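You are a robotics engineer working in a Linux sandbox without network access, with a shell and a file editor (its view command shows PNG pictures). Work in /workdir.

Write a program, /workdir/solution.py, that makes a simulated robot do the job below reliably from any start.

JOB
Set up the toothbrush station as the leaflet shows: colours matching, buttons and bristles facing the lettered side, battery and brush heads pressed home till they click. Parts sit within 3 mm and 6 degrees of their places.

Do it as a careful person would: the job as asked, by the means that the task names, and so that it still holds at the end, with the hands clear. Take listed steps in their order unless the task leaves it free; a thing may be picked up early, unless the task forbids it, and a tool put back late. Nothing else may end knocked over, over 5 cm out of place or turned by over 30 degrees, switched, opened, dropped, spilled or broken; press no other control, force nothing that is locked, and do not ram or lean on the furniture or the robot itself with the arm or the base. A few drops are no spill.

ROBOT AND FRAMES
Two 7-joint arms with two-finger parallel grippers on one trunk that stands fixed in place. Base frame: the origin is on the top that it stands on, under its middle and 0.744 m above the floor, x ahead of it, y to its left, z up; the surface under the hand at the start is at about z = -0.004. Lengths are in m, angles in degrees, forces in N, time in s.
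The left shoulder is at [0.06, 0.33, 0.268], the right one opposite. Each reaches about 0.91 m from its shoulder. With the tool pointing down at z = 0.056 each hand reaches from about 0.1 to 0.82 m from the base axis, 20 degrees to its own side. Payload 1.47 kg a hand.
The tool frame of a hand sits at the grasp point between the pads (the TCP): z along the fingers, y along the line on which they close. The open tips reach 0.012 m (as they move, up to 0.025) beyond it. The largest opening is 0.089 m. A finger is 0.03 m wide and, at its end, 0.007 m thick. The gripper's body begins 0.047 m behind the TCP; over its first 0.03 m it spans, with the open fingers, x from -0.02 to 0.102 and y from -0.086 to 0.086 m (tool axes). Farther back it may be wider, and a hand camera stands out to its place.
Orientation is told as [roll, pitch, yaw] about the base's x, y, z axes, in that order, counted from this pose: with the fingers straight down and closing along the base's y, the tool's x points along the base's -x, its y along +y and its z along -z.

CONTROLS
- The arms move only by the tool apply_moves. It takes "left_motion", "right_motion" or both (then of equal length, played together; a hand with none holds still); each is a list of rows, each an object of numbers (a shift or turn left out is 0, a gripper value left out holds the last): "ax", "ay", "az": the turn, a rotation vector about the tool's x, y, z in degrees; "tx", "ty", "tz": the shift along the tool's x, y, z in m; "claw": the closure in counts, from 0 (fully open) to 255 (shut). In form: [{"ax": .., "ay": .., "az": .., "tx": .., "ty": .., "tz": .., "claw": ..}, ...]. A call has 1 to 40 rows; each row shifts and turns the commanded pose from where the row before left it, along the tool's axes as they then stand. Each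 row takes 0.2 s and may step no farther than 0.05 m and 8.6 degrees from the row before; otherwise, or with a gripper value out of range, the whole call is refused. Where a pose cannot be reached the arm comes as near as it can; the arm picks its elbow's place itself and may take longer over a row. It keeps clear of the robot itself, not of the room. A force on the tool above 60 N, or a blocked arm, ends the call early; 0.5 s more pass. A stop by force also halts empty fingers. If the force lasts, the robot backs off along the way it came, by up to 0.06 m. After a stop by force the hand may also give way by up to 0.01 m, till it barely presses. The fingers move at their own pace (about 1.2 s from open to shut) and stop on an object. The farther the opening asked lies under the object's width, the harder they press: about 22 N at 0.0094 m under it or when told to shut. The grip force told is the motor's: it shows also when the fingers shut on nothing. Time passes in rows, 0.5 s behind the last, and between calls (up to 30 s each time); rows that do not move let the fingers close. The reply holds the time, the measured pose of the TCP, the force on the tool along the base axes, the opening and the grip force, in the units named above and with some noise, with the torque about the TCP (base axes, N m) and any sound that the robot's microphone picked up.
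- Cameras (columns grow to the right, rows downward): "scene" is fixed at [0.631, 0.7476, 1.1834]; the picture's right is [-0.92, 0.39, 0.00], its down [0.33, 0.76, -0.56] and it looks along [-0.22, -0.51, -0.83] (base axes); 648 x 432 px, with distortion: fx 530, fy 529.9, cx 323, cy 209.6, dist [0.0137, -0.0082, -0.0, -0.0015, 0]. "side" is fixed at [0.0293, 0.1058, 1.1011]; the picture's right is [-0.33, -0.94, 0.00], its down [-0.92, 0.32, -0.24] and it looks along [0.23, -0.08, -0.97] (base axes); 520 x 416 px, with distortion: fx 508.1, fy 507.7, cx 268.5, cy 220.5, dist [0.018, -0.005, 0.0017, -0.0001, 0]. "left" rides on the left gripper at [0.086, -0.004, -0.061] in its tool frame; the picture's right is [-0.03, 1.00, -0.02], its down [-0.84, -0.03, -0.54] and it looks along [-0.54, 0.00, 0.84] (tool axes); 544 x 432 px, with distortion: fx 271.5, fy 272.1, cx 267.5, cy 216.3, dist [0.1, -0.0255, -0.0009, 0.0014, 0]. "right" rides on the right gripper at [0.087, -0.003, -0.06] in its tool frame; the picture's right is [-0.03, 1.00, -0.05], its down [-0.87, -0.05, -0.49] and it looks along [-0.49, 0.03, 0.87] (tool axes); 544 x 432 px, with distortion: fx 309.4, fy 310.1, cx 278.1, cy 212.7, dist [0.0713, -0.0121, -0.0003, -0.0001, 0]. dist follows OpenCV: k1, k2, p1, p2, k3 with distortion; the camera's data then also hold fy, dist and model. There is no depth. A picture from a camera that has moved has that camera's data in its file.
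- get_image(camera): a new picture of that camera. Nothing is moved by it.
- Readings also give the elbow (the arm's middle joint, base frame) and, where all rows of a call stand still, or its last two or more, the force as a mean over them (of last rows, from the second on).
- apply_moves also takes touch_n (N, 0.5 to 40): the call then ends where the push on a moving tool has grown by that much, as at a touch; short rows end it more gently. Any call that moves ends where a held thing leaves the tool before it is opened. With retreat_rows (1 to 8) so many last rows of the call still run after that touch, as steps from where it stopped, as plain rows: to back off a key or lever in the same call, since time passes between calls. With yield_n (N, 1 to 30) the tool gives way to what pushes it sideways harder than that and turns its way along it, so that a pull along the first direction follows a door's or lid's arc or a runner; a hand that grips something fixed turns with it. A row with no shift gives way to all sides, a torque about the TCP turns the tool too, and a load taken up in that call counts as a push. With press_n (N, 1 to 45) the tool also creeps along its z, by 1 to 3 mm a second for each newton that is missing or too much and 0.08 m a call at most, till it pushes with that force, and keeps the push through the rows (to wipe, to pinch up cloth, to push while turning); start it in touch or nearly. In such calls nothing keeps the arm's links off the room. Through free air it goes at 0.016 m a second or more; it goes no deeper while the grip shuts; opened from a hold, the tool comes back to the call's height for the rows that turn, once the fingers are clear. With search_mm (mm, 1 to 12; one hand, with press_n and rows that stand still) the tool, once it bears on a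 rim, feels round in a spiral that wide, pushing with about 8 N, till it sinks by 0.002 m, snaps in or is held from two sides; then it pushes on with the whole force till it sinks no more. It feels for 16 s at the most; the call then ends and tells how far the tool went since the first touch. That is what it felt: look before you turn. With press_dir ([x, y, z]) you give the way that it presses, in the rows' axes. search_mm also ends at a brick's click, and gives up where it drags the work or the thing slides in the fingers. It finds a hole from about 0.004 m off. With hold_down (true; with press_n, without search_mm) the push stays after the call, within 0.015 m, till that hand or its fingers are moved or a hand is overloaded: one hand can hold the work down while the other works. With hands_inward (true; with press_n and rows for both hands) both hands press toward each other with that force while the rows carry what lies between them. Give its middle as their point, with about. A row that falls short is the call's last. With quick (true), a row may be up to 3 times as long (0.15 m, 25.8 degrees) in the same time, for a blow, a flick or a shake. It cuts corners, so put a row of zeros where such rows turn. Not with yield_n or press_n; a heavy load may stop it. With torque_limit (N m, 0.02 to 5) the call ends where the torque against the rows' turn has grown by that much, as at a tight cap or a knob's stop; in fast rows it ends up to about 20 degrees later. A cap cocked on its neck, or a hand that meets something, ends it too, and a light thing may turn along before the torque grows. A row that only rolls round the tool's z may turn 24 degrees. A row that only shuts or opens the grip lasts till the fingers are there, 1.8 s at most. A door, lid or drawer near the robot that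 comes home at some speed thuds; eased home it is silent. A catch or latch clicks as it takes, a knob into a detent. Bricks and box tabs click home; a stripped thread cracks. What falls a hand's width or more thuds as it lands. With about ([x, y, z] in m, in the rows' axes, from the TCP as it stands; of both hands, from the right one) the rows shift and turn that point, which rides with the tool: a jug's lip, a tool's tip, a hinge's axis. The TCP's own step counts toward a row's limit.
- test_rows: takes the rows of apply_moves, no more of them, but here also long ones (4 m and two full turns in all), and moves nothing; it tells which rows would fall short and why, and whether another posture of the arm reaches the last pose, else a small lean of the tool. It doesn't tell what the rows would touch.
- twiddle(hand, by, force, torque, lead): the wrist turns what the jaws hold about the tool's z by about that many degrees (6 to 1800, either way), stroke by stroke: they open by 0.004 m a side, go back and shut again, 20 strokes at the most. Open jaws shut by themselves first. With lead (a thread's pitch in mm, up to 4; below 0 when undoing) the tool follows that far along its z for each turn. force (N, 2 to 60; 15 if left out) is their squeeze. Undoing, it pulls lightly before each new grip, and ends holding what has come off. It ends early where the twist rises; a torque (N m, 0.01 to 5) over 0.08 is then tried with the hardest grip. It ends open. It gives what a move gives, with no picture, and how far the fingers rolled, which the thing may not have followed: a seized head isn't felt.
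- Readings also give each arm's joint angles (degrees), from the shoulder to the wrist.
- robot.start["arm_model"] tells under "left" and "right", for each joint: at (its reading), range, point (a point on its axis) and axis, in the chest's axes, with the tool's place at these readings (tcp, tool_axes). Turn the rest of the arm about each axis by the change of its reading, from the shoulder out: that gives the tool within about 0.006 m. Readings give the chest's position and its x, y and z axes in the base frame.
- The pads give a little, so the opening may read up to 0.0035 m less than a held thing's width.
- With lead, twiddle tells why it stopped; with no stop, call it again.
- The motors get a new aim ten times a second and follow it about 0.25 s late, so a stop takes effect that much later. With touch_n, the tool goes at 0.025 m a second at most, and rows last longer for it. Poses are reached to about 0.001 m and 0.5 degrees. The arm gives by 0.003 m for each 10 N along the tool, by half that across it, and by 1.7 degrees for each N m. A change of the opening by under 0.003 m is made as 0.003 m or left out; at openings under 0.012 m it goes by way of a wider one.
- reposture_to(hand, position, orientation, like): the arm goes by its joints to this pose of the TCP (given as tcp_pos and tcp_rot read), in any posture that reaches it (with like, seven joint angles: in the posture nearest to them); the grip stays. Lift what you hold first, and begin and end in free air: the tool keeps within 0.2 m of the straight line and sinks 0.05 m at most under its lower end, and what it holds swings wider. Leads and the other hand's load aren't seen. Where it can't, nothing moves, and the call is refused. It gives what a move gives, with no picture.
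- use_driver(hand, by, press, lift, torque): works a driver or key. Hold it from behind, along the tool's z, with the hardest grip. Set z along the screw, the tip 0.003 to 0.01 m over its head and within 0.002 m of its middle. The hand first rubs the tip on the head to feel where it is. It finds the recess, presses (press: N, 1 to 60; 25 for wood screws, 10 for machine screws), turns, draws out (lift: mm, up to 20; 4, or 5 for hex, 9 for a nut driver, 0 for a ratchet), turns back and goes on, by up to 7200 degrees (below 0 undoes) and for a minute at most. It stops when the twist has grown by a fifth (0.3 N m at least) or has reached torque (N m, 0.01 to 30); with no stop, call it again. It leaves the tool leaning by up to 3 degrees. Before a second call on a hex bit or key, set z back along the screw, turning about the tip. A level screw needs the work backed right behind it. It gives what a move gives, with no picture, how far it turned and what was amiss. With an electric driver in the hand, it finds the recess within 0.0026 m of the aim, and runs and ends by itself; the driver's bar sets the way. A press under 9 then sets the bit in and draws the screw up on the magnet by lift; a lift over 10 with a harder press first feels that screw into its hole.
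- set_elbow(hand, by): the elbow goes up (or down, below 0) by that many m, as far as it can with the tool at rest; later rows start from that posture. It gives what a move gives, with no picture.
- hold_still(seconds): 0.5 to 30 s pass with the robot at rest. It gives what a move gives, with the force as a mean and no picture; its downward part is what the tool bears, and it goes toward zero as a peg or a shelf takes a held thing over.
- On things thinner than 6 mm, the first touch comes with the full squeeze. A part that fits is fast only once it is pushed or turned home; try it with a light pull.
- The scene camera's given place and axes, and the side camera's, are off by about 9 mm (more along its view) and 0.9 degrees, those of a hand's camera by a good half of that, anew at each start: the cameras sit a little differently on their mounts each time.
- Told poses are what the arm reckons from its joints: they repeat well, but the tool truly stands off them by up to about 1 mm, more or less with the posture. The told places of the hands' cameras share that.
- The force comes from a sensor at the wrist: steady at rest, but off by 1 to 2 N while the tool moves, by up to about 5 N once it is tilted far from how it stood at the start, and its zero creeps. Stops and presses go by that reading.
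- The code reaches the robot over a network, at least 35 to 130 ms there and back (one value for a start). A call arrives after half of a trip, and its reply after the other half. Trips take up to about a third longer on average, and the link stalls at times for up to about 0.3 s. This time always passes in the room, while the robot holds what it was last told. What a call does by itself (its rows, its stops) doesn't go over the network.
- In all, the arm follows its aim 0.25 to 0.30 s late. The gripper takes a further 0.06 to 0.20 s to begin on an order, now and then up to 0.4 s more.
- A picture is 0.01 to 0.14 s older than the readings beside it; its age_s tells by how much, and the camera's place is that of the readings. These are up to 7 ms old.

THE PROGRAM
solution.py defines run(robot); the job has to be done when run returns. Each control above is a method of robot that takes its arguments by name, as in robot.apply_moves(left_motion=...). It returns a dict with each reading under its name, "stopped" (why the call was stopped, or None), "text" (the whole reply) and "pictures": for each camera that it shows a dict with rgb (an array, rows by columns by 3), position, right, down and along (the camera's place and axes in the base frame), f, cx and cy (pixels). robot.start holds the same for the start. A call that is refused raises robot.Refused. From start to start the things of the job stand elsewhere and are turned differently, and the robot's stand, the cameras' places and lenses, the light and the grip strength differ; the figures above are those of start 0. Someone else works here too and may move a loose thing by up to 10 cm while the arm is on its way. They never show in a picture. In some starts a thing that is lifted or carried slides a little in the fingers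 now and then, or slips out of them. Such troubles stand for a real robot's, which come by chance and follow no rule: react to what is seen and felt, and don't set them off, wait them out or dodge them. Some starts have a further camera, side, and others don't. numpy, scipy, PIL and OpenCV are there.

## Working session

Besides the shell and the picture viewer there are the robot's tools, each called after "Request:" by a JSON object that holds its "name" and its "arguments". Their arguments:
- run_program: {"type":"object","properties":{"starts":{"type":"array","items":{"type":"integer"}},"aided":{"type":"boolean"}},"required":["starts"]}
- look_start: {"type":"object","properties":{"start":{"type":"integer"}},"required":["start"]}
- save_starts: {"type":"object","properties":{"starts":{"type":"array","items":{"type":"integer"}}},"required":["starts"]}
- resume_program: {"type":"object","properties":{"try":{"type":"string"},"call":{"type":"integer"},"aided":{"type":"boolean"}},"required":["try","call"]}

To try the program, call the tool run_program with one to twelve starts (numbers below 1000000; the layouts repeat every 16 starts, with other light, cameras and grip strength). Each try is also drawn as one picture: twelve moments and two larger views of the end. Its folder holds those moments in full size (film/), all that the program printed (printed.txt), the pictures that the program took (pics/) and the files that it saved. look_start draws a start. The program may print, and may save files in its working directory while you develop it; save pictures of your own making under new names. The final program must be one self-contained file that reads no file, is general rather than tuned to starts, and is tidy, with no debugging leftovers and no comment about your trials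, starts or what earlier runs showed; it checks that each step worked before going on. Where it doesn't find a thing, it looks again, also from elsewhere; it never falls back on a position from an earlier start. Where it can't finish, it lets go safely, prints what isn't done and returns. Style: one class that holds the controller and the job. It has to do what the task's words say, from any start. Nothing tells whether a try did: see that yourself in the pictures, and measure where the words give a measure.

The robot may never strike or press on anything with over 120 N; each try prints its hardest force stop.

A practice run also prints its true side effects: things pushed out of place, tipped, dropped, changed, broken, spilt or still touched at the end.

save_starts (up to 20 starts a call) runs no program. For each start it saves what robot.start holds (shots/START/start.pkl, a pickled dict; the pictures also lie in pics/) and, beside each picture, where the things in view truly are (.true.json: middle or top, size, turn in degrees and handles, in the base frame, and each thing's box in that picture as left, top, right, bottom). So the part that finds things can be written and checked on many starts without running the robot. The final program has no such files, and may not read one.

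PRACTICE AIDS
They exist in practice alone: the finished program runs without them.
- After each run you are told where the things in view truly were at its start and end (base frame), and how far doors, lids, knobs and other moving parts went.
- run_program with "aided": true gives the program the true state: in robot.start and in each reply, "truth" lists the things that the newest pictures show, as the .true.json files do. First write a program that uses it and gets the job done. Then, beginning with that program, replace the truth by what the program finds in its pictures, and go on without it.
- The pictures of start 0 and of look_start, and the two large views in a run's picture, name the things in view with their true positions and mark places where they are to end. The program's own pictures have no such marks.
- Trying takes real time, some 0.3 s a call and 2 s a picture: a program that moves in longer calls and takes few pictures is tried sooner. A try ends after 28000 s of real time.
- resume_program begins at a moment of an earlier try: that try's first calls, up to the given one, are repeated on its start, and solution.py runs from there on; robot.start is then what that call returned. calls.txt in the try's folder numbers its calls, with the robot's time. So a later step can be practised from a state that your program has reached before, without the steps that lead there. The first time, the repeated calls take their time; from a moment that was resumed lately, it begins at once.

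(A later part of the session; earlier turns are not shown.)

```bash
cd /workdir && wc -l src/*.py && cat src/h_job.py
```

```text
  280 src/a_geometry.py
  106 src/b_models.py
  232 src/c_vision.py
  167 src/d_search.py
  205 src/e_arm.py
  232 src/f_control.py
  234 src/g_seeing.py
  462 src/h_job.py
 1918 total
    # ------------------------------------------------------------ choosing moves

    def seats(self, thing):
        """The poses in which a part is home."""
        place = apply(self.things[thing.carrier].pose, thing.seat * self.scale)
        return [placed(self.base.pose, place) @ turn("z", spin) for spin in thing.twins]

    def seat_of(self, thing, near):
        return max(self.seats(thing), key=lambda pose: np.sum(pose[:3, :3] * near[:3, :3]))

    def on_seat(self, thing, pose):
        """Tells whether a part with this pose stands in its seat or on its rim."""
        if pose is None or not self.things[thing.carrier].done or lean(pose) > 30:
            return False
        return np.hypot(*(pose - self.seat_of(thing, pose))[:2, 3]) < 0.006

    def picks(self, thing, room):
        """The grasps for which there is room, the best first; poorer kinds only for want of good ones."""
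        picks, holds = [], thing.holds
        kinds = [(0.008, 0, 0), (0.008, 0.007, 3), (0.008, -0.007, 3), (0.008, 0.012, 7), (0.008, -0.012, 7)]
        if lying := lean(thing.pose) > 45:
            length = thing.skin[:, 2].max()
            holds = length * np.array([0.55, 0.68, 0.42, 0.28] if length > 0.06 else [0.5, 0.66])
            kinds.append((0.002, 0, 2))
        for (dip, edge, worse), (rank, hold) in itertools.product(kinds, enumerate(holds)):
            if worse and any(pick.cost < 5 for pick in picks):
                break
            options = list(grasps(thing, self.scale, hold, dip, edge))
            for width, play in itertools.product({round(grasp.width, 2) for grasp in options}, (0.018, 0.009)):
                group = [grasp for grasp in options if round(grasp.width, 2) == width]
                opening = min(group[0].width + play, WIDEST)
                costs, rolls = work_cost(room, self.hand.arm, [grasp.tool for grasp in group], opening)
                for grasp, cost, roll in zip(group, costs, rolls):
                    blind = 1.5 * ramp(abs(grasp.spin), 25, 75) * (len(thing.twins) == 1 and not lying)
                    cost += (worse + blind + (grasp.pitch / (40 if lying else 25)) ** 2 + 0.6 * rank
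                             + 14 * grasp.loss + 20 * width - 50 * (play - 0.018))
                    picks.append(altered(grasp, thing=thing, opening=opening, cost=cost, roll=roll,
                                         poses=[grasp.tool]))
            picks = self.ranked(picks)
        return picks

    def moves(self, thing, room, picks, goals):
        """Each pick paired with each goal of the part, with their cost."""
        moves = []
        for width in {round(pick.width, 3) for pick in picks}:
            group = [(pick, goal, goal @ inverse(thing.pose) @ pick.tool)
                     for pick in picks if round(pick.width, 3) == width for goal in goals]
            group = [option for option in group if points_down(option[2])]
            if group:
                costs, rolls = work_cost(room, self.hand.arm, [tool for _, _, tool in group], width + 0.009)
                moves += [altered(pick, goal=goal, poses=[pick.tool, tool],
                                  later=2 * ramp(np.hypot(goal[0, 3], 1.5 * goal[1, 3]), 0.45, 0.65),
                                  cost=pick.cost + cost + ((roll - pick.roll) / 200) ** 2)
                          for (pick, goal, tool), cost, roll in zip(group, costs, rolls)]
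        return moves

    def free_places(self, thing, room, rotation):
        """Poses on the table for a part that is tipped so, with much room and in good reach."""
        grid, shoulder = GROUND[::8, ::8].reshape(-1, 2), self.hand.arm.points[0, :2]
        grid = grid[(grid[:, 0] > 0.14) & (grid[:, 0] < 0.6) & (np.abs(grid[:, 1] - 0.64 * shoulder[1]) < 0.295)]
        free = room_left(room, np.c_[grid, np.full(len(grid), self.level + 0.015)], 0)
        merit = (free - 0.15 * np.abs(np.linalg.norm(grid - shoulder, axis=1) - 0.32)
                 - 0.08 * np.linalg.norm(grid - thing.pose[:2, 3], axis=1))
        merit[free < 0.055] = -1
        places = []
        while len(places) < 6 and merit.max() > -1:
            places.append((*grid[merit.argmax()], self.level))
            merit[np.linalg.norm(grid - places[-1][:2], axis=1) < 0.09] = -1
        return [resting(thing, turn("z", yaw) @ rotation, self.scale, place)
                for place in places for yaw in range(0, 360, 20)]

    def home_moves(self, thing):
        """The moves of a standing part into its seat; a box goes by its broad faces."""
        if lean(thing.pose) > 45:
            return []
        room, seats = self.room(thing), self.seats(thing)
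        picks = [pick for pick in self.picks(thing, room) if thing.spins != SQUARE or pick.width < 0.028]
        return self.moves(thing, room, picks[:500 // len(seats)], seats)

    def aside_moves(self, thing):
        """The moves of a part into the open, each with the cost that it leaves for later."""
        room, rotation = self.room(thing), levelled(thing)
        picks, places = self.picks(thing, room), self.free_places(thing, room, rotation)
        moves = self.moves(thing, room, picks[:10], places)
        if lean(rotation) < 45 or not picks:
            return moves
        upright = tipping(rotation[:3, 2 if lean(rotation) < 135 else 1]) @ rotation
        steep = [altered(grasp, cost=0, roll=0) for grasp in grasps(thing, self.scale, picks[0].hold)
                 if grasp.pitch in (-30, 53)]
        now, steep = ([pick for pick in group if points_down(upright @ inverse(thing.pose) @ pick.tool)]
                      for group in (picks, steep))
        next_picks = self.moves(thing, room, steep, places)
        for move in moves:
            move.later = 7 + 4 * thing.shifts + min([20] + [pick.cost for pick in next_picks if pick.goal is move.goal])
        return moves + self.moves(thing, room, now[:14], self.free_places(thing, room, upright))

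    def best_move(self, planner, thing):
        """The best move that a planner finds, or None; changes hands where that is worth it."""
        working, plans = self.hand, []
        for self.hand in sorted(self.hands.values(), key=lambda hand: hand is not working):
            change = 3 * (self.hand is not working)
            if not (plans and plans[0][0] < change) and (moves := self.ranked(planner(thing))):
                plans.append((moves[0].total + change, self.hand.name, moves))
        self.hand = working
        for _, name, moves in sorted(plans):
            self.use(name)
            if move := self.first_reachable(moves):
                return move
        return None

    def blocker(self, thing, pose):
        """The other part that leaves too little room to grip a part at this pose, if there is one."""
        def tightness(*away):
            picks = self.picks(altered(thing, pose=pose), self.room(thing, *away))
            return (picks[0].cost if picks else 30) + sum(5 + 8 * other.done for other in away)

        middle = apply(pose, thing.skin.mean(0) * self.scale)
        burdened = {other.carrier for other in self.parts if other.done}
        near = [other for other in self.others(thing, self.base) if other.name != thing.carrier
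                and not other.clicked and other.name not in burdened
                and np.hypot(*(self.cloud(other).mean(0) - middle)[:2]) < 0.12]
        best, least = None, tightness()
        for other in near if least > 6 else ():
            if (cost := tightness(other)) < least:
                best, least = other, cost
        return best

    # ------------------------------------------------------------ handling parts

    def seize(self, pick):
        """Grips a part after a last look at it."""
        thing, tips = pick.thing, apply(pick.tool, UP * tip_reach(pick.width))
        rise = self.cloud(thing)[:, 2].max() - tips[2] + 0.02
        note("PLAN", thing.name, "cost", round(pick.cost, 1), "pitch", pick.pitch, "spin", round(pick.spin), "open", round(pick.opening, 3), show(getattr(pick, "goal", None)))
        self.grip(pick.opening)
        self.travel(raised(pick.tool, rise), [pick.tool])
        turning = 3 * (thing.twins != ALL_ROUND or lean(thing.pose) > 45)
        fit = self.fit([self.look()], thing, thing.pose, (1.5, 1.5, 0, 0, 0, turning))
        if fit.quality < 0.3:
            raise RuntimeError(f"the {thing.name} is no longer where it was")
        tool = fit.pose @ inverse(thing.pose) @ pick.tool
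        thing.pose = fit.pose
        thing.cramped |= pick.cost > 10
        self.hand.failures.append((pick.tool, 5))  # until it has worked
        if np.ptp(self.cloud(thing)[:, 2]) < 0.01:
            self.go(raised(tool, rise - 0.008), raised(tool, 0.003), touch_n=6)
            self.lower(raised(tool, -0.006), 2.5)
            self.go(raised(self.hand.aim, 0.001 + tip_reach(pick.width) - tip_reach(pick.opening)))
        else:
            self.go(raised(tool, rise - 0.008), tool, touch_n=6)
        self.grip(0)
        note("gripped", round(pick.width, 4), self.opening())
        if not -0.007 < self.opening() - pick.width < 0.005 or self.opening() < 0.003:
            raise RuntimeError(f"the fingers did not close on the {thing.name}")
        self.hand.failures.pop()
        thing.cramped = False
        pose = inverse(placed(tool, self.tool()[:3, 3])) @ thing.pose
        pose = shift(y=-apply(pose, UP * pick.hold * self.scale)[1]) @ pose
        self.load = Record(thing=thing, pose=pose, origin=thing.pose, width=self.opening(), rise=rise)

    def take(self, pick):
        """Grips a part and lifts it clear."""
        self.seize(pick)
        thing = pick.thing
        thing.done = False
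        self.go(raised(self.hand.aim, 0.03 + thing.entry * self.on_seat(thing, thing.pose)))

    def let_go(self):
        """Opens the fingers a little and draws them up from the part."""
        load, self.load = self.load, None
        load.thing.pose, load.thing.merit = self.tool() @ load.pose, np.inf
        self.grip(load.width + 0.013)
        self.go(raised(self.hand.aim, load.rise))

    def lower(self, goal, force):
        """Goes slowly toward a pose, until it bears with a force, and eases off."""
        self.follow(stepped([self.hand.aim, goal], 0.0015, 1), touch_n=force)
        if self.tool()[2, 3] - self.hand.aim[2, 3] > 0.002:
            self.follow([self.tool()])

    def watch_load(self, view):
        """Sees how the load sits in the fingers, where it may have slid."""
        load, yaw = self.load, heading(view.tool[:3, 1]) - 90
        pads, before = apply(inverse(load.pose), UP * 0.015), view.tool @ load.pose
        rolls = 3 * (load.thing.spins == ALL_ROUND != load.thing.twins)
        fit, *others = (self.fit([view], load.thing, before, (along, 0.7, down, 0, tilt, rolls), pads, yaw)
                        for along, down, tilt in ((1, 0, 0), (0, 4, 4), (6, 0, 0)))
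        for other in others:
            if other.quality > fit.quality + 0.13 and apart(before, other.pose)[0] > 0.0025:
                fit = other
        if fit.quality > 0.15:
            load.pose = inverse(view.tool) @ fit.pose

    def set_down(self, goal):
        """Puts the load on the table, in a given pose."""
        tool = goal @ inverse(self.load.pose)
        self.travel(raised(tool, 0.045), [tool])
        self.watch_load(self.look())
        tool = goal @ inverse(self.load.pose)
        self.follow([raised(tool, 0.035), raised(tool, 0.012)], touch_n=4)
        self.lower(raised(tool, -0.005), 2.5)
        self.let_go()

    def set_aside(self, thing):
        """Moves a part that has just been located into the open, or first what is in its way."""
        other = self.blocker(thing, thing.pose) or self.blocker(thing, self.seats(thing)[0])
        if other and not other.done:
            self.locate(other)
        thing = other or thing
        if not (move := self.best_move(self.aside_moves, thing)):
            thing.cramped = True
            raise RuntimeError(f"there is no room to take the {thing.name}")
        self.take(move)
        thing.shifts = (thing.shifts + 1) * (lean(move.goal) > 45)
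        self.set_down(move.goal)

    def align(self, thing):
        """Looks at the load and at its seat; returns the pose of the tool that seats it."""
        view, carrier = self.look(), self.things[thing.carrier]
        self.watch_load(view)
        spread = (2, 2, 0, 0, 0, 0.5) if carrier is self.base else (1, 1, 0, 0, 0, 0)
        under = self.fit([view], carrier, carrier.pose, spread, thing.seat * self.scale)
        if under.quality < 0.22 and under.share > 0.1:
            self.upset = True
            raise RuntimeError(f"the seat of the {thing.name} has moved")
        carrier.pose = under.pose
        return self.seat_of(thing, view.tool @ self.load.pose) @ inverse(self.load.pose)

    def peck(self, thing, tool, offsets):
        """Lowers the load, each time a little elsewhere; tells whether it got past the rim."""
        gap = thing.entry * self.scale + 0.002
        for along, across in offsets:
            aim = shift(*(along * np.cross(tool[:3, 1], UP) + across * tool[:3, 1]) * MM) @ tool
            self.go(raised(self.hand.aim, 0.002), raised(aim, gap + 0.003))
            self.lower(raised(aim, -0.003), 4)
            gap = self.tool()[2, 3] - tool[2, 3]
            note("GAP", thing.name, (along, across), round(gap * 1000, 1))
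            if gap < thing.inside * self.scale or self.clicked:
                if gap > 0.002 and not thing.clicks:
                    self.lower(raised(self.hand.aim, -gap - 0.003), 5)
                return True
        return False

    def feel_round(self, thing, tool):
        """Bears lightly on a rim and feels round for the way in; tells whether the load sank in."""
        self.play([{"tx": 0.0}] * 8, press_n=8, search_mm=4, press_dir=(-self.hand.aim[2, :3]).tolist())
        self.arrived(self.tool())
        note("GAP2", thing.name, ((self.tool() - tool)[:3, 3] * 1000).round(1))
        return self.tool()[2, 3] - tool[2, 3] < thing.inside * self.scale or self.clicked

    def press_home(self, thing, tool):
        """Presses straight down, ever harder, till a part clicks or the tool is past a pose."""
        first, start, rest = self.hand.aim, self.tool(), self.read("wrist_force")
        for _ in range(25):
            force = self.read("wrist_force") - rest
            if self.clicked or force[2] > FIRM or self.tool()[2, 3] < tool[2, 3] - 0.005:
                break
            aside = force[:2] * GIVE / 2 - (self.tool() - start)[:2, 3]
            aim = shift(*aside, -min((FIRM + 4 - force[2]) * GIVE, 0.003)) @ self.hand.aim
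            self.play(rows_through([self.hand.aim, aim]))
            self.hand.aim = self.tool() if self.reading["stopped"] else aim
        note("PRESS", self.clicked, (self.read("wrist_force") - rest).round(), ((self.tool() - tool)[:3, 3] * 1000).round(1))
        is_home = not self.load and force[2] > FIRM and abs(self.tool()[2, 3] - tool[2, 3]) < 0.002
        thing.clicked = self.clicked or is_home
        self.follow([raised(first, self.tool()[2, 3] - first[2, 3])])

    def press_on_top(self, thing):
        """Presses a part home with the shut fingertips."""
        top = apply(self.seat_of(thing, thing.pose), UP * thing.skin[:, 2].max() * self.scale)
        yaw = heading(-self.hand.aim[:3, 0])
        turns = np.array(list(itertools.product((0, -90, 90, 180), (0, -15, 15))))
        tools = [tool_pose(top, yaw + spin, pitch) @ shift(z=-tip_reach(0)) for spin, pitch in turns]
        costs = work_cost(self.room(thing), self.hand.arm, tools, 0)[0] + np.abs(turns) @ (0.01, 0.2)
        tool = tools[costs.argmin()]
        self.travel(raised(tool, 0.03), [tool])
        self.grip(0)
        self.clicked = False
        self.lower(raised(tool, -0.003), 3)
        self.press_home(thing, tool)
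        self.go(raised(tool, 0.03))

    def insert(self, thing, goal):
        """Brings the load over its seat, lowers it in and presses it home if it has to click."""
        hover = thing.entry * self.scale + 0.011
        tool = goal @ inverse(self.load.pose)
        self.travel(raised(tool, hover), [tool])
        self.clicked = False
        for offsets in PECKS:
            tool = self.align(thing)
            if apart(raised(tool, hover), self.tool())[0] > 0.0025:
                self.go(raised(tool, hover))
                tool = self.align(thing)
            if self.peck(thing, tool, offsets) or (offsets is PECKS[-1] and self.feel_round(thing, tool)):
                break
            self.go(raised(self.hand.aim, 0.008), raised(tool, hover))
        else:
            raise RuntimeError(f"the {thing.name} does not go in")
        if thing.clicks:
            self.press_home(thing, tool)
        self.let_go()

    def straighten(self, thing):
        """Turns a seated handle till it faces the front; if it has its head, then by that."""
        held = next((other for other in self.parts if other.clicked and other.carrier == thing.name), thing)
        change = placed(self.seat_of(thing, thing.pose), thing.pose[:3, 3]) @ inverse(thing.pose)
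        pick = self.first_reachable(self.picks(held, self.room(held)))
        if pick is None:
            raise RuntimeError(f"there is no room to turn the {thing.name}")
        self.seize(pick)
        self.go(change @ self.hand.aim)
        self.let_go()

    # ------------------------------------------------------------ checking

    def judge(self, views, thing):
        """Finds a part on its seat in some views and tells whether it is down in it."""
        thing.done = True  # so that it is fitted along with its carrier
        self.refit(views, self.base, (2, 2, 0, 0, 0, 0.5))
        if thing.carrier != "base":
            self.refit(views, self.things[thing.carrier], (1, 1, 0, 0, 0, 0))
        seat = self.seats(thing)[0]
        first = faced([self.uncovered(view, thing, seat) for view in views], thing, seat, self.scale)
        starts = [first, raised(first, thing.entry / 3), raised(first, thing.entry)]
        starts += [seat @ turn("z", yaw) for yaw in range(30, 360, 30) if thing.spins == OPPOSITE]
        fits = [self.fit(views, thing, start, (1.5, 1.5, 2, 1, 1, 6 * (thing.twins != ALL_ROUND)))
                for start in starts]
        fit = max(fits, key=lambda fit: fit.quality + 0.05 * (fit is fits[0]))
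        off = (fit.pose - seat)[:3, 3]
        note("CHECK", thing.name, round(fit.quality, 2), (off * 1000).round(1), round(lean(fit.pose), 1), round(wrap(heading(fit.pose[:3, 0]) - heading(seat[:3, 0])), 1))
        if fit.quality < 0.3:
            thing.pose = shift(*seat[:2, 3] + 0.01, self.level)
            return False
        proud = off[2] > (0.0025 if thing.clicks else 0.004)
        is_down = np.hypot(*off[:2]) < 0.0028 and lean(fit.pose) < 4 and not proud
        thing.pose = placed(squared(fit.pose), (*fit.pose[:2, 3], seat[2, 3])) if is_down else fit.pose
        return is_down

    def inspect(self, thing):
        """Looks whether a part is home, in doubt a second time; tells how far it is turned amiss."""
        views = []
        for farther in (0.0, 0.04):
            thing.pose = self.seats(thing)[0]
            views += self.close_views(thing, farther)
            thing.done = self.judge(views, thing) and thing.clicked == thing.clicks
            if thing.clicked and not thing.done:
                thing.pose, thing.done = self.seats(thing)[0], True
            amiss = apart(thing.pose, self.seat_of(thing, thing.pose))[1]
            if thing.done and (amiss < 3.5 or thing.spins != ALL_ROUND or len(thing.twins) > 1):
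                return 0.0
        return amiss * thing.done

    def check(self, thing):
        """Inspects a part; in its seat it is turned to the front or pressed home, if need be."""
        for _ in range(2):
            amiss = self.inspect(thing)
            gap = (thing.pose - self.seats(thing)[0])[2, 3]
            if amiss:
                self.straighten(thing)
            elif thing.clicks and not thing.clicked and self.on_seat(thing, thing.pose) and gap < thing.inside:
                self.press_on_top(thing)
            else:
                return
        thing.done = self.inspect(thing) < 6 and thing.done

    def review(self):
        """Finds the station again and checks what stands loose on it."""
        middle = apply(self.base.pose, UP * 0.03)
        self.use_nearer(middle)
        yaw = heading(-self.hand.aim[:3, 0])
        views = [self.look_at(middle, 0.38, yaw + spin, 20) for spin in (0, 60, -60)]
        self.refit(views, self.base, (6, 6, 0, 0, 0, 3), [find_base(views, self.level)])
        for thing in self.parts:
            if thing.done and thing.carrier == "base" and not thing.clicked:
                self.check(thing)
        self.upset, self.finished = False, not self.undone()

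    # ------------------------------------------------------------ the job

    def free_hand(self):
        """After a step has gone wrong: puts any load down in the open and lifts the hand."""
        if self.load:
            self.go(raised(self.hand.aim, np.clip(0.3 - self.hand.aim[2, 3], 0.001, 0.04)))
            thing, room = self.load.thing, self.room()
            thing.pose = self.hand.aim @ self.load.pose
            hold = Record(tool=self.hand.aim, width=self.load.width, cost=0, roll=self.read("joint angles")[6])
            move = self.first_reachable(
                self.moves(thing, room, [hold], self.free_places(thing, room, levelled(thing))))
            self.set_down(move.goal if move else self.load.origin)
        else:
            self.grip(self.opening() + 0.012)
            self.follow([raised(self.hand.aim, np.clip(0.3 - self.hand.aim[2, 3], 0.001, 0.06))])

    def recover(self, thing, offset):
        """Finds a part that has fallen, and takes it off the station if it lies there."""
        station = footprint(self.cloud(self.base), 0.004)
        if thing.pose is not None and (footprint(self.cloud(thing), 0.12) & station).any():
            self.upset = True
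            if self.on_seat(thing, thing.pose):
                self.check(thing)
        if not self.on_seat(thing, thing.pose):
            self.locate(thing, offset)
        if (footprint(self.cloud(thing), 0) & station).any() and not self.on_seat(thing, thing.pose):
            self.set_aside(thing)
        else:
            self.dropped = None

    def move_on(self, thing, offset):
        """Finds a part and makes the next move toward its seat."""
        if not self.on_seat(thing, thing.pose):
            self.locate(thing, offset)
        if self.on_seat(thing, thing.pose):
            self.check(thing)
            if thing.done or not self.on_seat(thing, thing.pose):
                return
        move = self.best_move(self.home_moves, thing)
        if move is None or (move.cost > 8 and self.blocker(thing, thing.pose)):
            self.set_aside(thing)
            return
        self.take(move)
        self.insert(thing, move.goal)
        self.check(thing)

    def undone(self):
        return [thing for thing in self.parts if not thing.done]

    def step(self, offset):
        """Does the next thing that is to do; the offset shifts the places from which it searches."""
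        keep_state(self)
        if self.trouble:
            self.free_hand()
            self.trouble = None
        if not self.ready:
            self.get_ready(offset)
        elif self.dropped:
            self.recover(self.dropped, offset)
        elif self.upset or not self.undone():
            self.review()
        else:
            self.move_on(self.undone()[0], offset)

    def attempt(self, action, *arguments):
        try:
            action(*arguments)
        except (RuntimeError, self.robot.Refused) as trouble:
            note("TROUBLE", trouble, where())
            self.trouble = str(trouble)

    def run(self):
        fewest, fruitless = len(self.parts), 0
        while not self.finished and fruitless < 20:
            self.attempt(self.step, (0, 0.04, -0.04, 0.02, -0.02)[fruitless % 5])
            fruitless = 0 if len(self.undone()) < fewest else fruitless + 1
            fewest = min(fewest, len(self.undone()))
        if self.undone():
            print("Not done:", ", ".join(thing.name for thing in self.undone()), f"({self.trouble})")
        if self.trouble:
            self.attempt(self.free_hand)
        self.attempt(self.park)


def run(robot):
    StationSetup(robot).run()
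```

```bash
cd /workdir && cat src/g_seeing.py
```

```text
    # ------------------------------------------------------------ seeing

    def viewing(self, point, far, yaw, tilt):
        """The pose of the tool whose camera sees a point from so far, tilted off the vertical."""
        pose = tool_pose((0, 0, 0), yaw, 28 - tilt)
        sight = self.hand.mount[:3, 3] + far * turn("y", -28)[:3, 2]
        return placed(pose, point - apply(pose, sight))

    def look_at(self, point, far, yaw, tilt, thing=None):
        """A view of a point from as near to the wanted place as there is room for."""
        self.grip(WIDEST)
        options = np.array(list(itertools.product(
            far + np.array([0, 0.06, 0.13, 0.22]), yaw + np.arange(-180, 180, 20),
            {tilt, max(tilt - 15, 0), max(tilt - 30, 0), tilt + 15})))
        poses = np.array([self.viewing(point, *option) for option in options])
        room = self.room()
        cost = (np.sum(((options - (far, yaw, tilt)) / (0.12, 60, 22)) ** 2, 1)
                + hand_cost(room, poses, WIDEST, 0.045) + arm_cost(room, self.hand.arm, poses)[0])
        if thing:
            eyes = (poses @ self.hand.mount)[:, None, :3, 3]
            rays = point + unit(eyes - point) * np.arange(0.03, 0.2, 0.01)[:, None]
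            hiding = self.room(thing, self.base, self.things[thing.carrier])
            cost += 3 * ramp(room_left(hiding, rays, 0).min(1), 0.018, 0.006)
        cost -= cost.min()
        best = self.first_reachable([Record(poses=[pose], cost=cost) for pose, cost in zip(poses, cost)])
        if best is None:
            raise RuntimeError("there is no place to look from")
        self.travel(best.poses[0])
        return self.look()

    def uncovered(self, view, thing, pose=None):
        """A view without the other parts: all of them, or those that may hide a part at a pose."""
        clear, eye = view.clear.copy(), view.pose[:2, 3]
        for other in self.others(thing, self.base):
            if pose is None or thing is self.base or (
                    other.name != thing.carrier
                    and np.hypot(*other.pose[:2, 3] - eye) < np.hypot(*pose[:2, 3] - eye) - 0.005):
                blank(view, clear, self.cloud(other)[other.skin[:, 2] >= other.done * other.entry], 2)
        if self.load and self.load.thing is not thing:
            blank(view, clear, apply(view.tool @ self.load.pose, self.load.thing.skin * self.scale), 3)
        return altered(view, clear=clear)

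    def company(self, thing, pose):
        """The solids that are joined to a thing at this pose, in its frame."""
        if thing is self.base:
            return []
        solids = [altered(solid, at=solid.at + other.seat) for other in self.parts
                  if other.done and other.carrier == thing.name for solid in other.solids]
        if self.on_seat(thing, pose) and apart(pose, self.seat_of(thing, pose))[0] < 0.005:
            solids += [altered(solid, at=solid.at - thing.seat, backdrop=True)
                       for solid in self.things[thing.carrier].solids]
        return solids

    def fit(self, views, thing, pose, spread, pivot=None, yaw=0.0):
        """Fits a thing to what the others leave in sight; the spread's axes are turned by yaw."""
        frame, solids = turn("z", yaw), thing.solids + self.company(thing, pose)
        turned = [altered(self.uncovered(view, thing, pose), pose=inverse(frame) @ view.pose)
                  for view in views]
        pivot = thing.skin.mean(0) * self.scale if pivot is None else pivot
        fit = fit_pose(turned, solids, inverse(frame) @ pose, self.scale, spread, pivot)
        keep_fit(self, views, thing, solids, pose, frame @ fit.pose, fit)
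        return altered(fit, pose=frame @ fit.pose)

    def overview(self, offset):
        """Views of the whole table, from places that are shifted by an offset."""
        views = []
        for name in sorted(SIDES, key=lambda name: name != self.hand.name):
            self.use(name)
            self.grip(WIDEST)
            side = SIDES[name]
            for x, y in ((0.24, 0.47), (0.5, 0.45), (0.5, 0.16), (0.21, 0.16)):
                point = np.array([x + abs(offset) / 2, (y + offset) * side, 0])
                self.travel(self.viewing(point, 0.47, -90 * side, 0))
                views.append(self.look())
        return views

    def base_views(self, sights):
        """Views of the base by both hands; a sight is a point on it, a distance, a yaw and a tilt."""
        views = []
        for name in sorted(SIDES, key=lambda name: name != self.hand.name):
            self.use(name)
            for point, far, yaw, tilt in sights:
                point = apply(self.base.pose, np.array(point) * MM)
                views.append(self.look_at(point, far, yaw * SIDES[name], tilt))
        return views

    def calibrate_on(self, views, reaches):
        """Finds the base's pose, the kit's size, the table's height and the cameras' true mounts."""
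        result = calibrate([self.uncovered(view, self.base) for view in views],
                           self.base.pose, self.scale,
                           {name: hand.correction for name, hand in self.hands.items()}, reaches)
        note("calibration", result.pose[:3, 3], heading(result.pose[:3, 0]).round(1), round(result.scale, 4), round(result.quality, 2), [(untwist(c) * [1e3, 1e3, 1e3, 57.3, 57.3, 57.3]).round(1) for c in result.corrections.values()])
        if result.quality < 0.45:
            raise RuntimeError("the station base is not seen clearly")
        self.base.pose, self.scale, self.level = result.pose, result.scale, result.pose[2, 3]
        for name, correction in result.corrections.items():
            self.hands[name].correction = correction
        for view in views:
            view.pose = view.told @ result.corrections[view.hand]

    def get_ready(self, offset):
        """Surveys the table and calibrates, first from afar and then from near by."""
        for self.hand in self.hands.values():
            self.go(gate(self.hand.aim, 0.4))
            if not self.reposture(self.parking(self.hand)):
                self.park()
        views = self.overview(offset)
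        self.base.pose = find_base(views, self.level)
        if self.base.pose is None:
            raise RuntimeError("the station base is not in sight")
        over = self.base_views([((0, 0, 0), 0.385, -100, 28), ((0, 0, 0), 0.345, -180, 8),
                                ((0, 0, 0), 0.385, -260, 28)])
        self.calibrate_on(views + over, (16, 12, 6, 3))
        self.map_clutter(views + over)
        for thing in sorted(self.parts, key=lambda thing: thing.least):
            thing.pose = self.search(thing, views + over, True)
        self.map_clutter(views + over)
        points = sorted([(-95, 10, 35), (-30, 0, 35), (35, 10, 35)], key=lambda p: -apply(self.base.pose, p)[1])
        near = self.base_views([(points[0], 0.16, -110, 35), (points[1], 0.2, -180, 20),
                                (points[2], 0.16, -250, 35)])
        self.calibrate_on(over + near, (5, 3, 2, 2))
        self.ready = True
        for thing in sorted(self.parts, key=lambda thing: -thing.merit):
            if thing.pose is not None and thing.merit < thing.least + DOUBT and not self.close_in(thing):
                thing.missed.append(self.cloud(thing).mean(0))
                thing.pose, thing.merit = None, 0.0
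        keep_map(self)

    def refit(self, views, thing, spread, starts=()):
        """Corrects the pose of the base or of a seated part, and of all that it carries."""
        fit = best_fit(self.fit(views, thing, pose, spread) for pose in (thing.pose, *starts) if pose is not None)
        if fit.quality > 0.25:
            change = fit.pose @ inverse(thing.pose)
            for other in self.things.values():
                if other.done and thing.name in (other.name, other.carrier, self.things[other.carrier].carrier):
                    other.pose = change @ other.pose

    def search(self, thing, views, region, least=0.0):
        """The pose of the best sighting of a part in a region, on the table or the station, or None."""
        taken = [self.trunk[self.trunk[:, 2] < 0.02], *map(self.cloud, self.others(thing, self.base))]
        margin = 0.45 * np.ptp(thing.skin[:, :2], axis=0).min()
        region = region & (gaps(self.heights < 0.02) < 0.02) & ~footprint(np.vstack(taken), margin)
        station = gaps(footprint(self.cloud(self.base), 0.004))
        places = [(views, region & (station > 0), lift) for lift in thing.lifts]
        if self.ready and (region & (station == 0)).any():
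            bare = [self.uncovered(view, thing) for view in views]
            places += [(bare, region & (station < 0.03), lift) for lift in LEDGES]
        best, most = None, max(least, thing.least)
        was_sure = thing.pose is not None and thing.merit > thing.least + DOUBT
        for seen, area, lift in places:
            if lift in LEDGES and most > thing.least + DOUBT:
                break
            for rotation in thing.rests:
                level, lying = self.level + lift * MM * self.scale, lean(rotation) > 45
                uneven = lift in LEDGES or (lying and thing.spins != SQUARE)
                for fit in sightings(seen, thing, self.scale, area, level, rotation, uneven):
                    merit = fit.quality + fit.vote - 0.04 * lying - 0.05 * (lift in LEDGES)
                    merit += 0.15 * (was_sure and np.hypot(*apply(fit.pose - thing.pose, thing.skin.mean(0))[:2]) < 0.025)
                    if merit > most:
                        best, most, thing.merit = fit.pose, merit, merit
                stands = thing.spins == OPPOSITE or (thing.spins == ALL_ROUND and most > thing.least + 1.5 * DOUBT)
                if stands and not thing.fell:
                    break
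        note("search", thing.name, [v.index for v in views], round(most, 2), show(best))
        return best

    def map_clutter(self, views):
        """Maps what else stands on the table, from views of all of it."""
        robot = footprint(self.trunk[self.trunk[:, 2] < 0.02], 0.05)
        kit = footprint(np.vstack([self.cloud(thing) for thing in self.others()]), 0.012)
        self.heights = clutter(views, self.level, robot | kit)
        keep_map(self)

    def close_views(self, thing, farther=0.0):
        """Two near views of a part, from its front if it has one."""
        middle = apply(thing.pose, thing.skin.mean(0) * self.scale)
        far = 0.15 + 0.55 * thing.skin[:, 2].max() + farther
        yaw = heading(-self.hand.aim[:3, 0])
        if len(thing.twins) == 1 and lean(thing.pose) < 45:
            yaws = heading(thing.pose[:3, 1]) + np.array([-35, 35])
        elif thing.mark and thing.mark[2][2] and lean(thing.pose) > 45:
            yaws = heading(thing.pose[:3, 2]) + np.array([0, 180])
        else:
            yaws = [yaw, yaw - 60 * np.sign(self.read("joint angles")[6]) * self.hand.arm.side]
        return [self.look_at(middle, far, wanted, 35, thing)
                for wanted in sorted(yaws, key=lambda wanted: abs(wrap(wanted - yaw)))]

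    def check_neighbours(self, views, thing):
        """Searches round a part for others that are in doubt or are no longer where they were."""
        for other in self.undone():
            found = None
            if other is not thing and other.pose is not None and apart(other.pose, thing.pose)[0] < 0.2:
                fit = self.fit(views, other, other.pose, (2, 2, 0, 0, 0, 0))
                if fit.share > 0.8 and fit.quality < 0.25:
                    found = self.search(other, views, footprint(self.cloud(other), 0.15))
            elif other is not thing and other.merit < other.least + DOUBT:
                found = self.search(other, views, footprint(self.cloud(thing), 0.15), other.merit)
            other.pose = other.pose if found is None else found

    def close_in(self, thing):
        """Finds a loose part from near by; where it has been moved, first from farther off."""
        farther = 0.0
        for index in range(7):
            self.use_nearer(thing.pose[:3, 3])
            before, views = self.cloud(thing), self.close_views(thing, farther)
            found = self.search(thing, views, footprint(before, 0.15 + farther / 2))
            if found is None:
                farther, thing.fell = farther + 0.1, thing.fell or thing.merit > thing.least + DOUBT
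                if farther > 0.25:
                    break
                continue
            turned = len(thing.twins) == 1 and lean(found) < 45 and apart(thing.pose, found)[1] > 30
            thing.pose = found
            if not farther and (index > 2 or not turned) and np.hypot(*(self.cloud(thing) - before).mean(0)[:2]) < 0.03:
                self.check_neighbours(views, thing)
                return True
            farther = 0.0
        return False

    def locate(self, thing, offset=0.0):
        """Finds a loose part near where it was, or else anywhere on the table."""
        if thing.pose is not None and self.close_in(thing):
            return
        views = self.overview(offset)
        self.refit(views, self.base, (6, 6, 0, 0, 0, 3), [find_base(views, self.level)])
        thing.pose = self.search(thing, views, ~footprint(np.reshape(thing.missed, (-1, 3)), 0.03))
        if thing.pose is not None:
            self.map_clutter(views)
            if self.close_in(thing):
                return
            thing.missed.append(self.cloud(thing).mean(0))
        thing.pose, thing.fell = None, True
        raise RuntimeError(f"the {thing.name} is not in sight")
```

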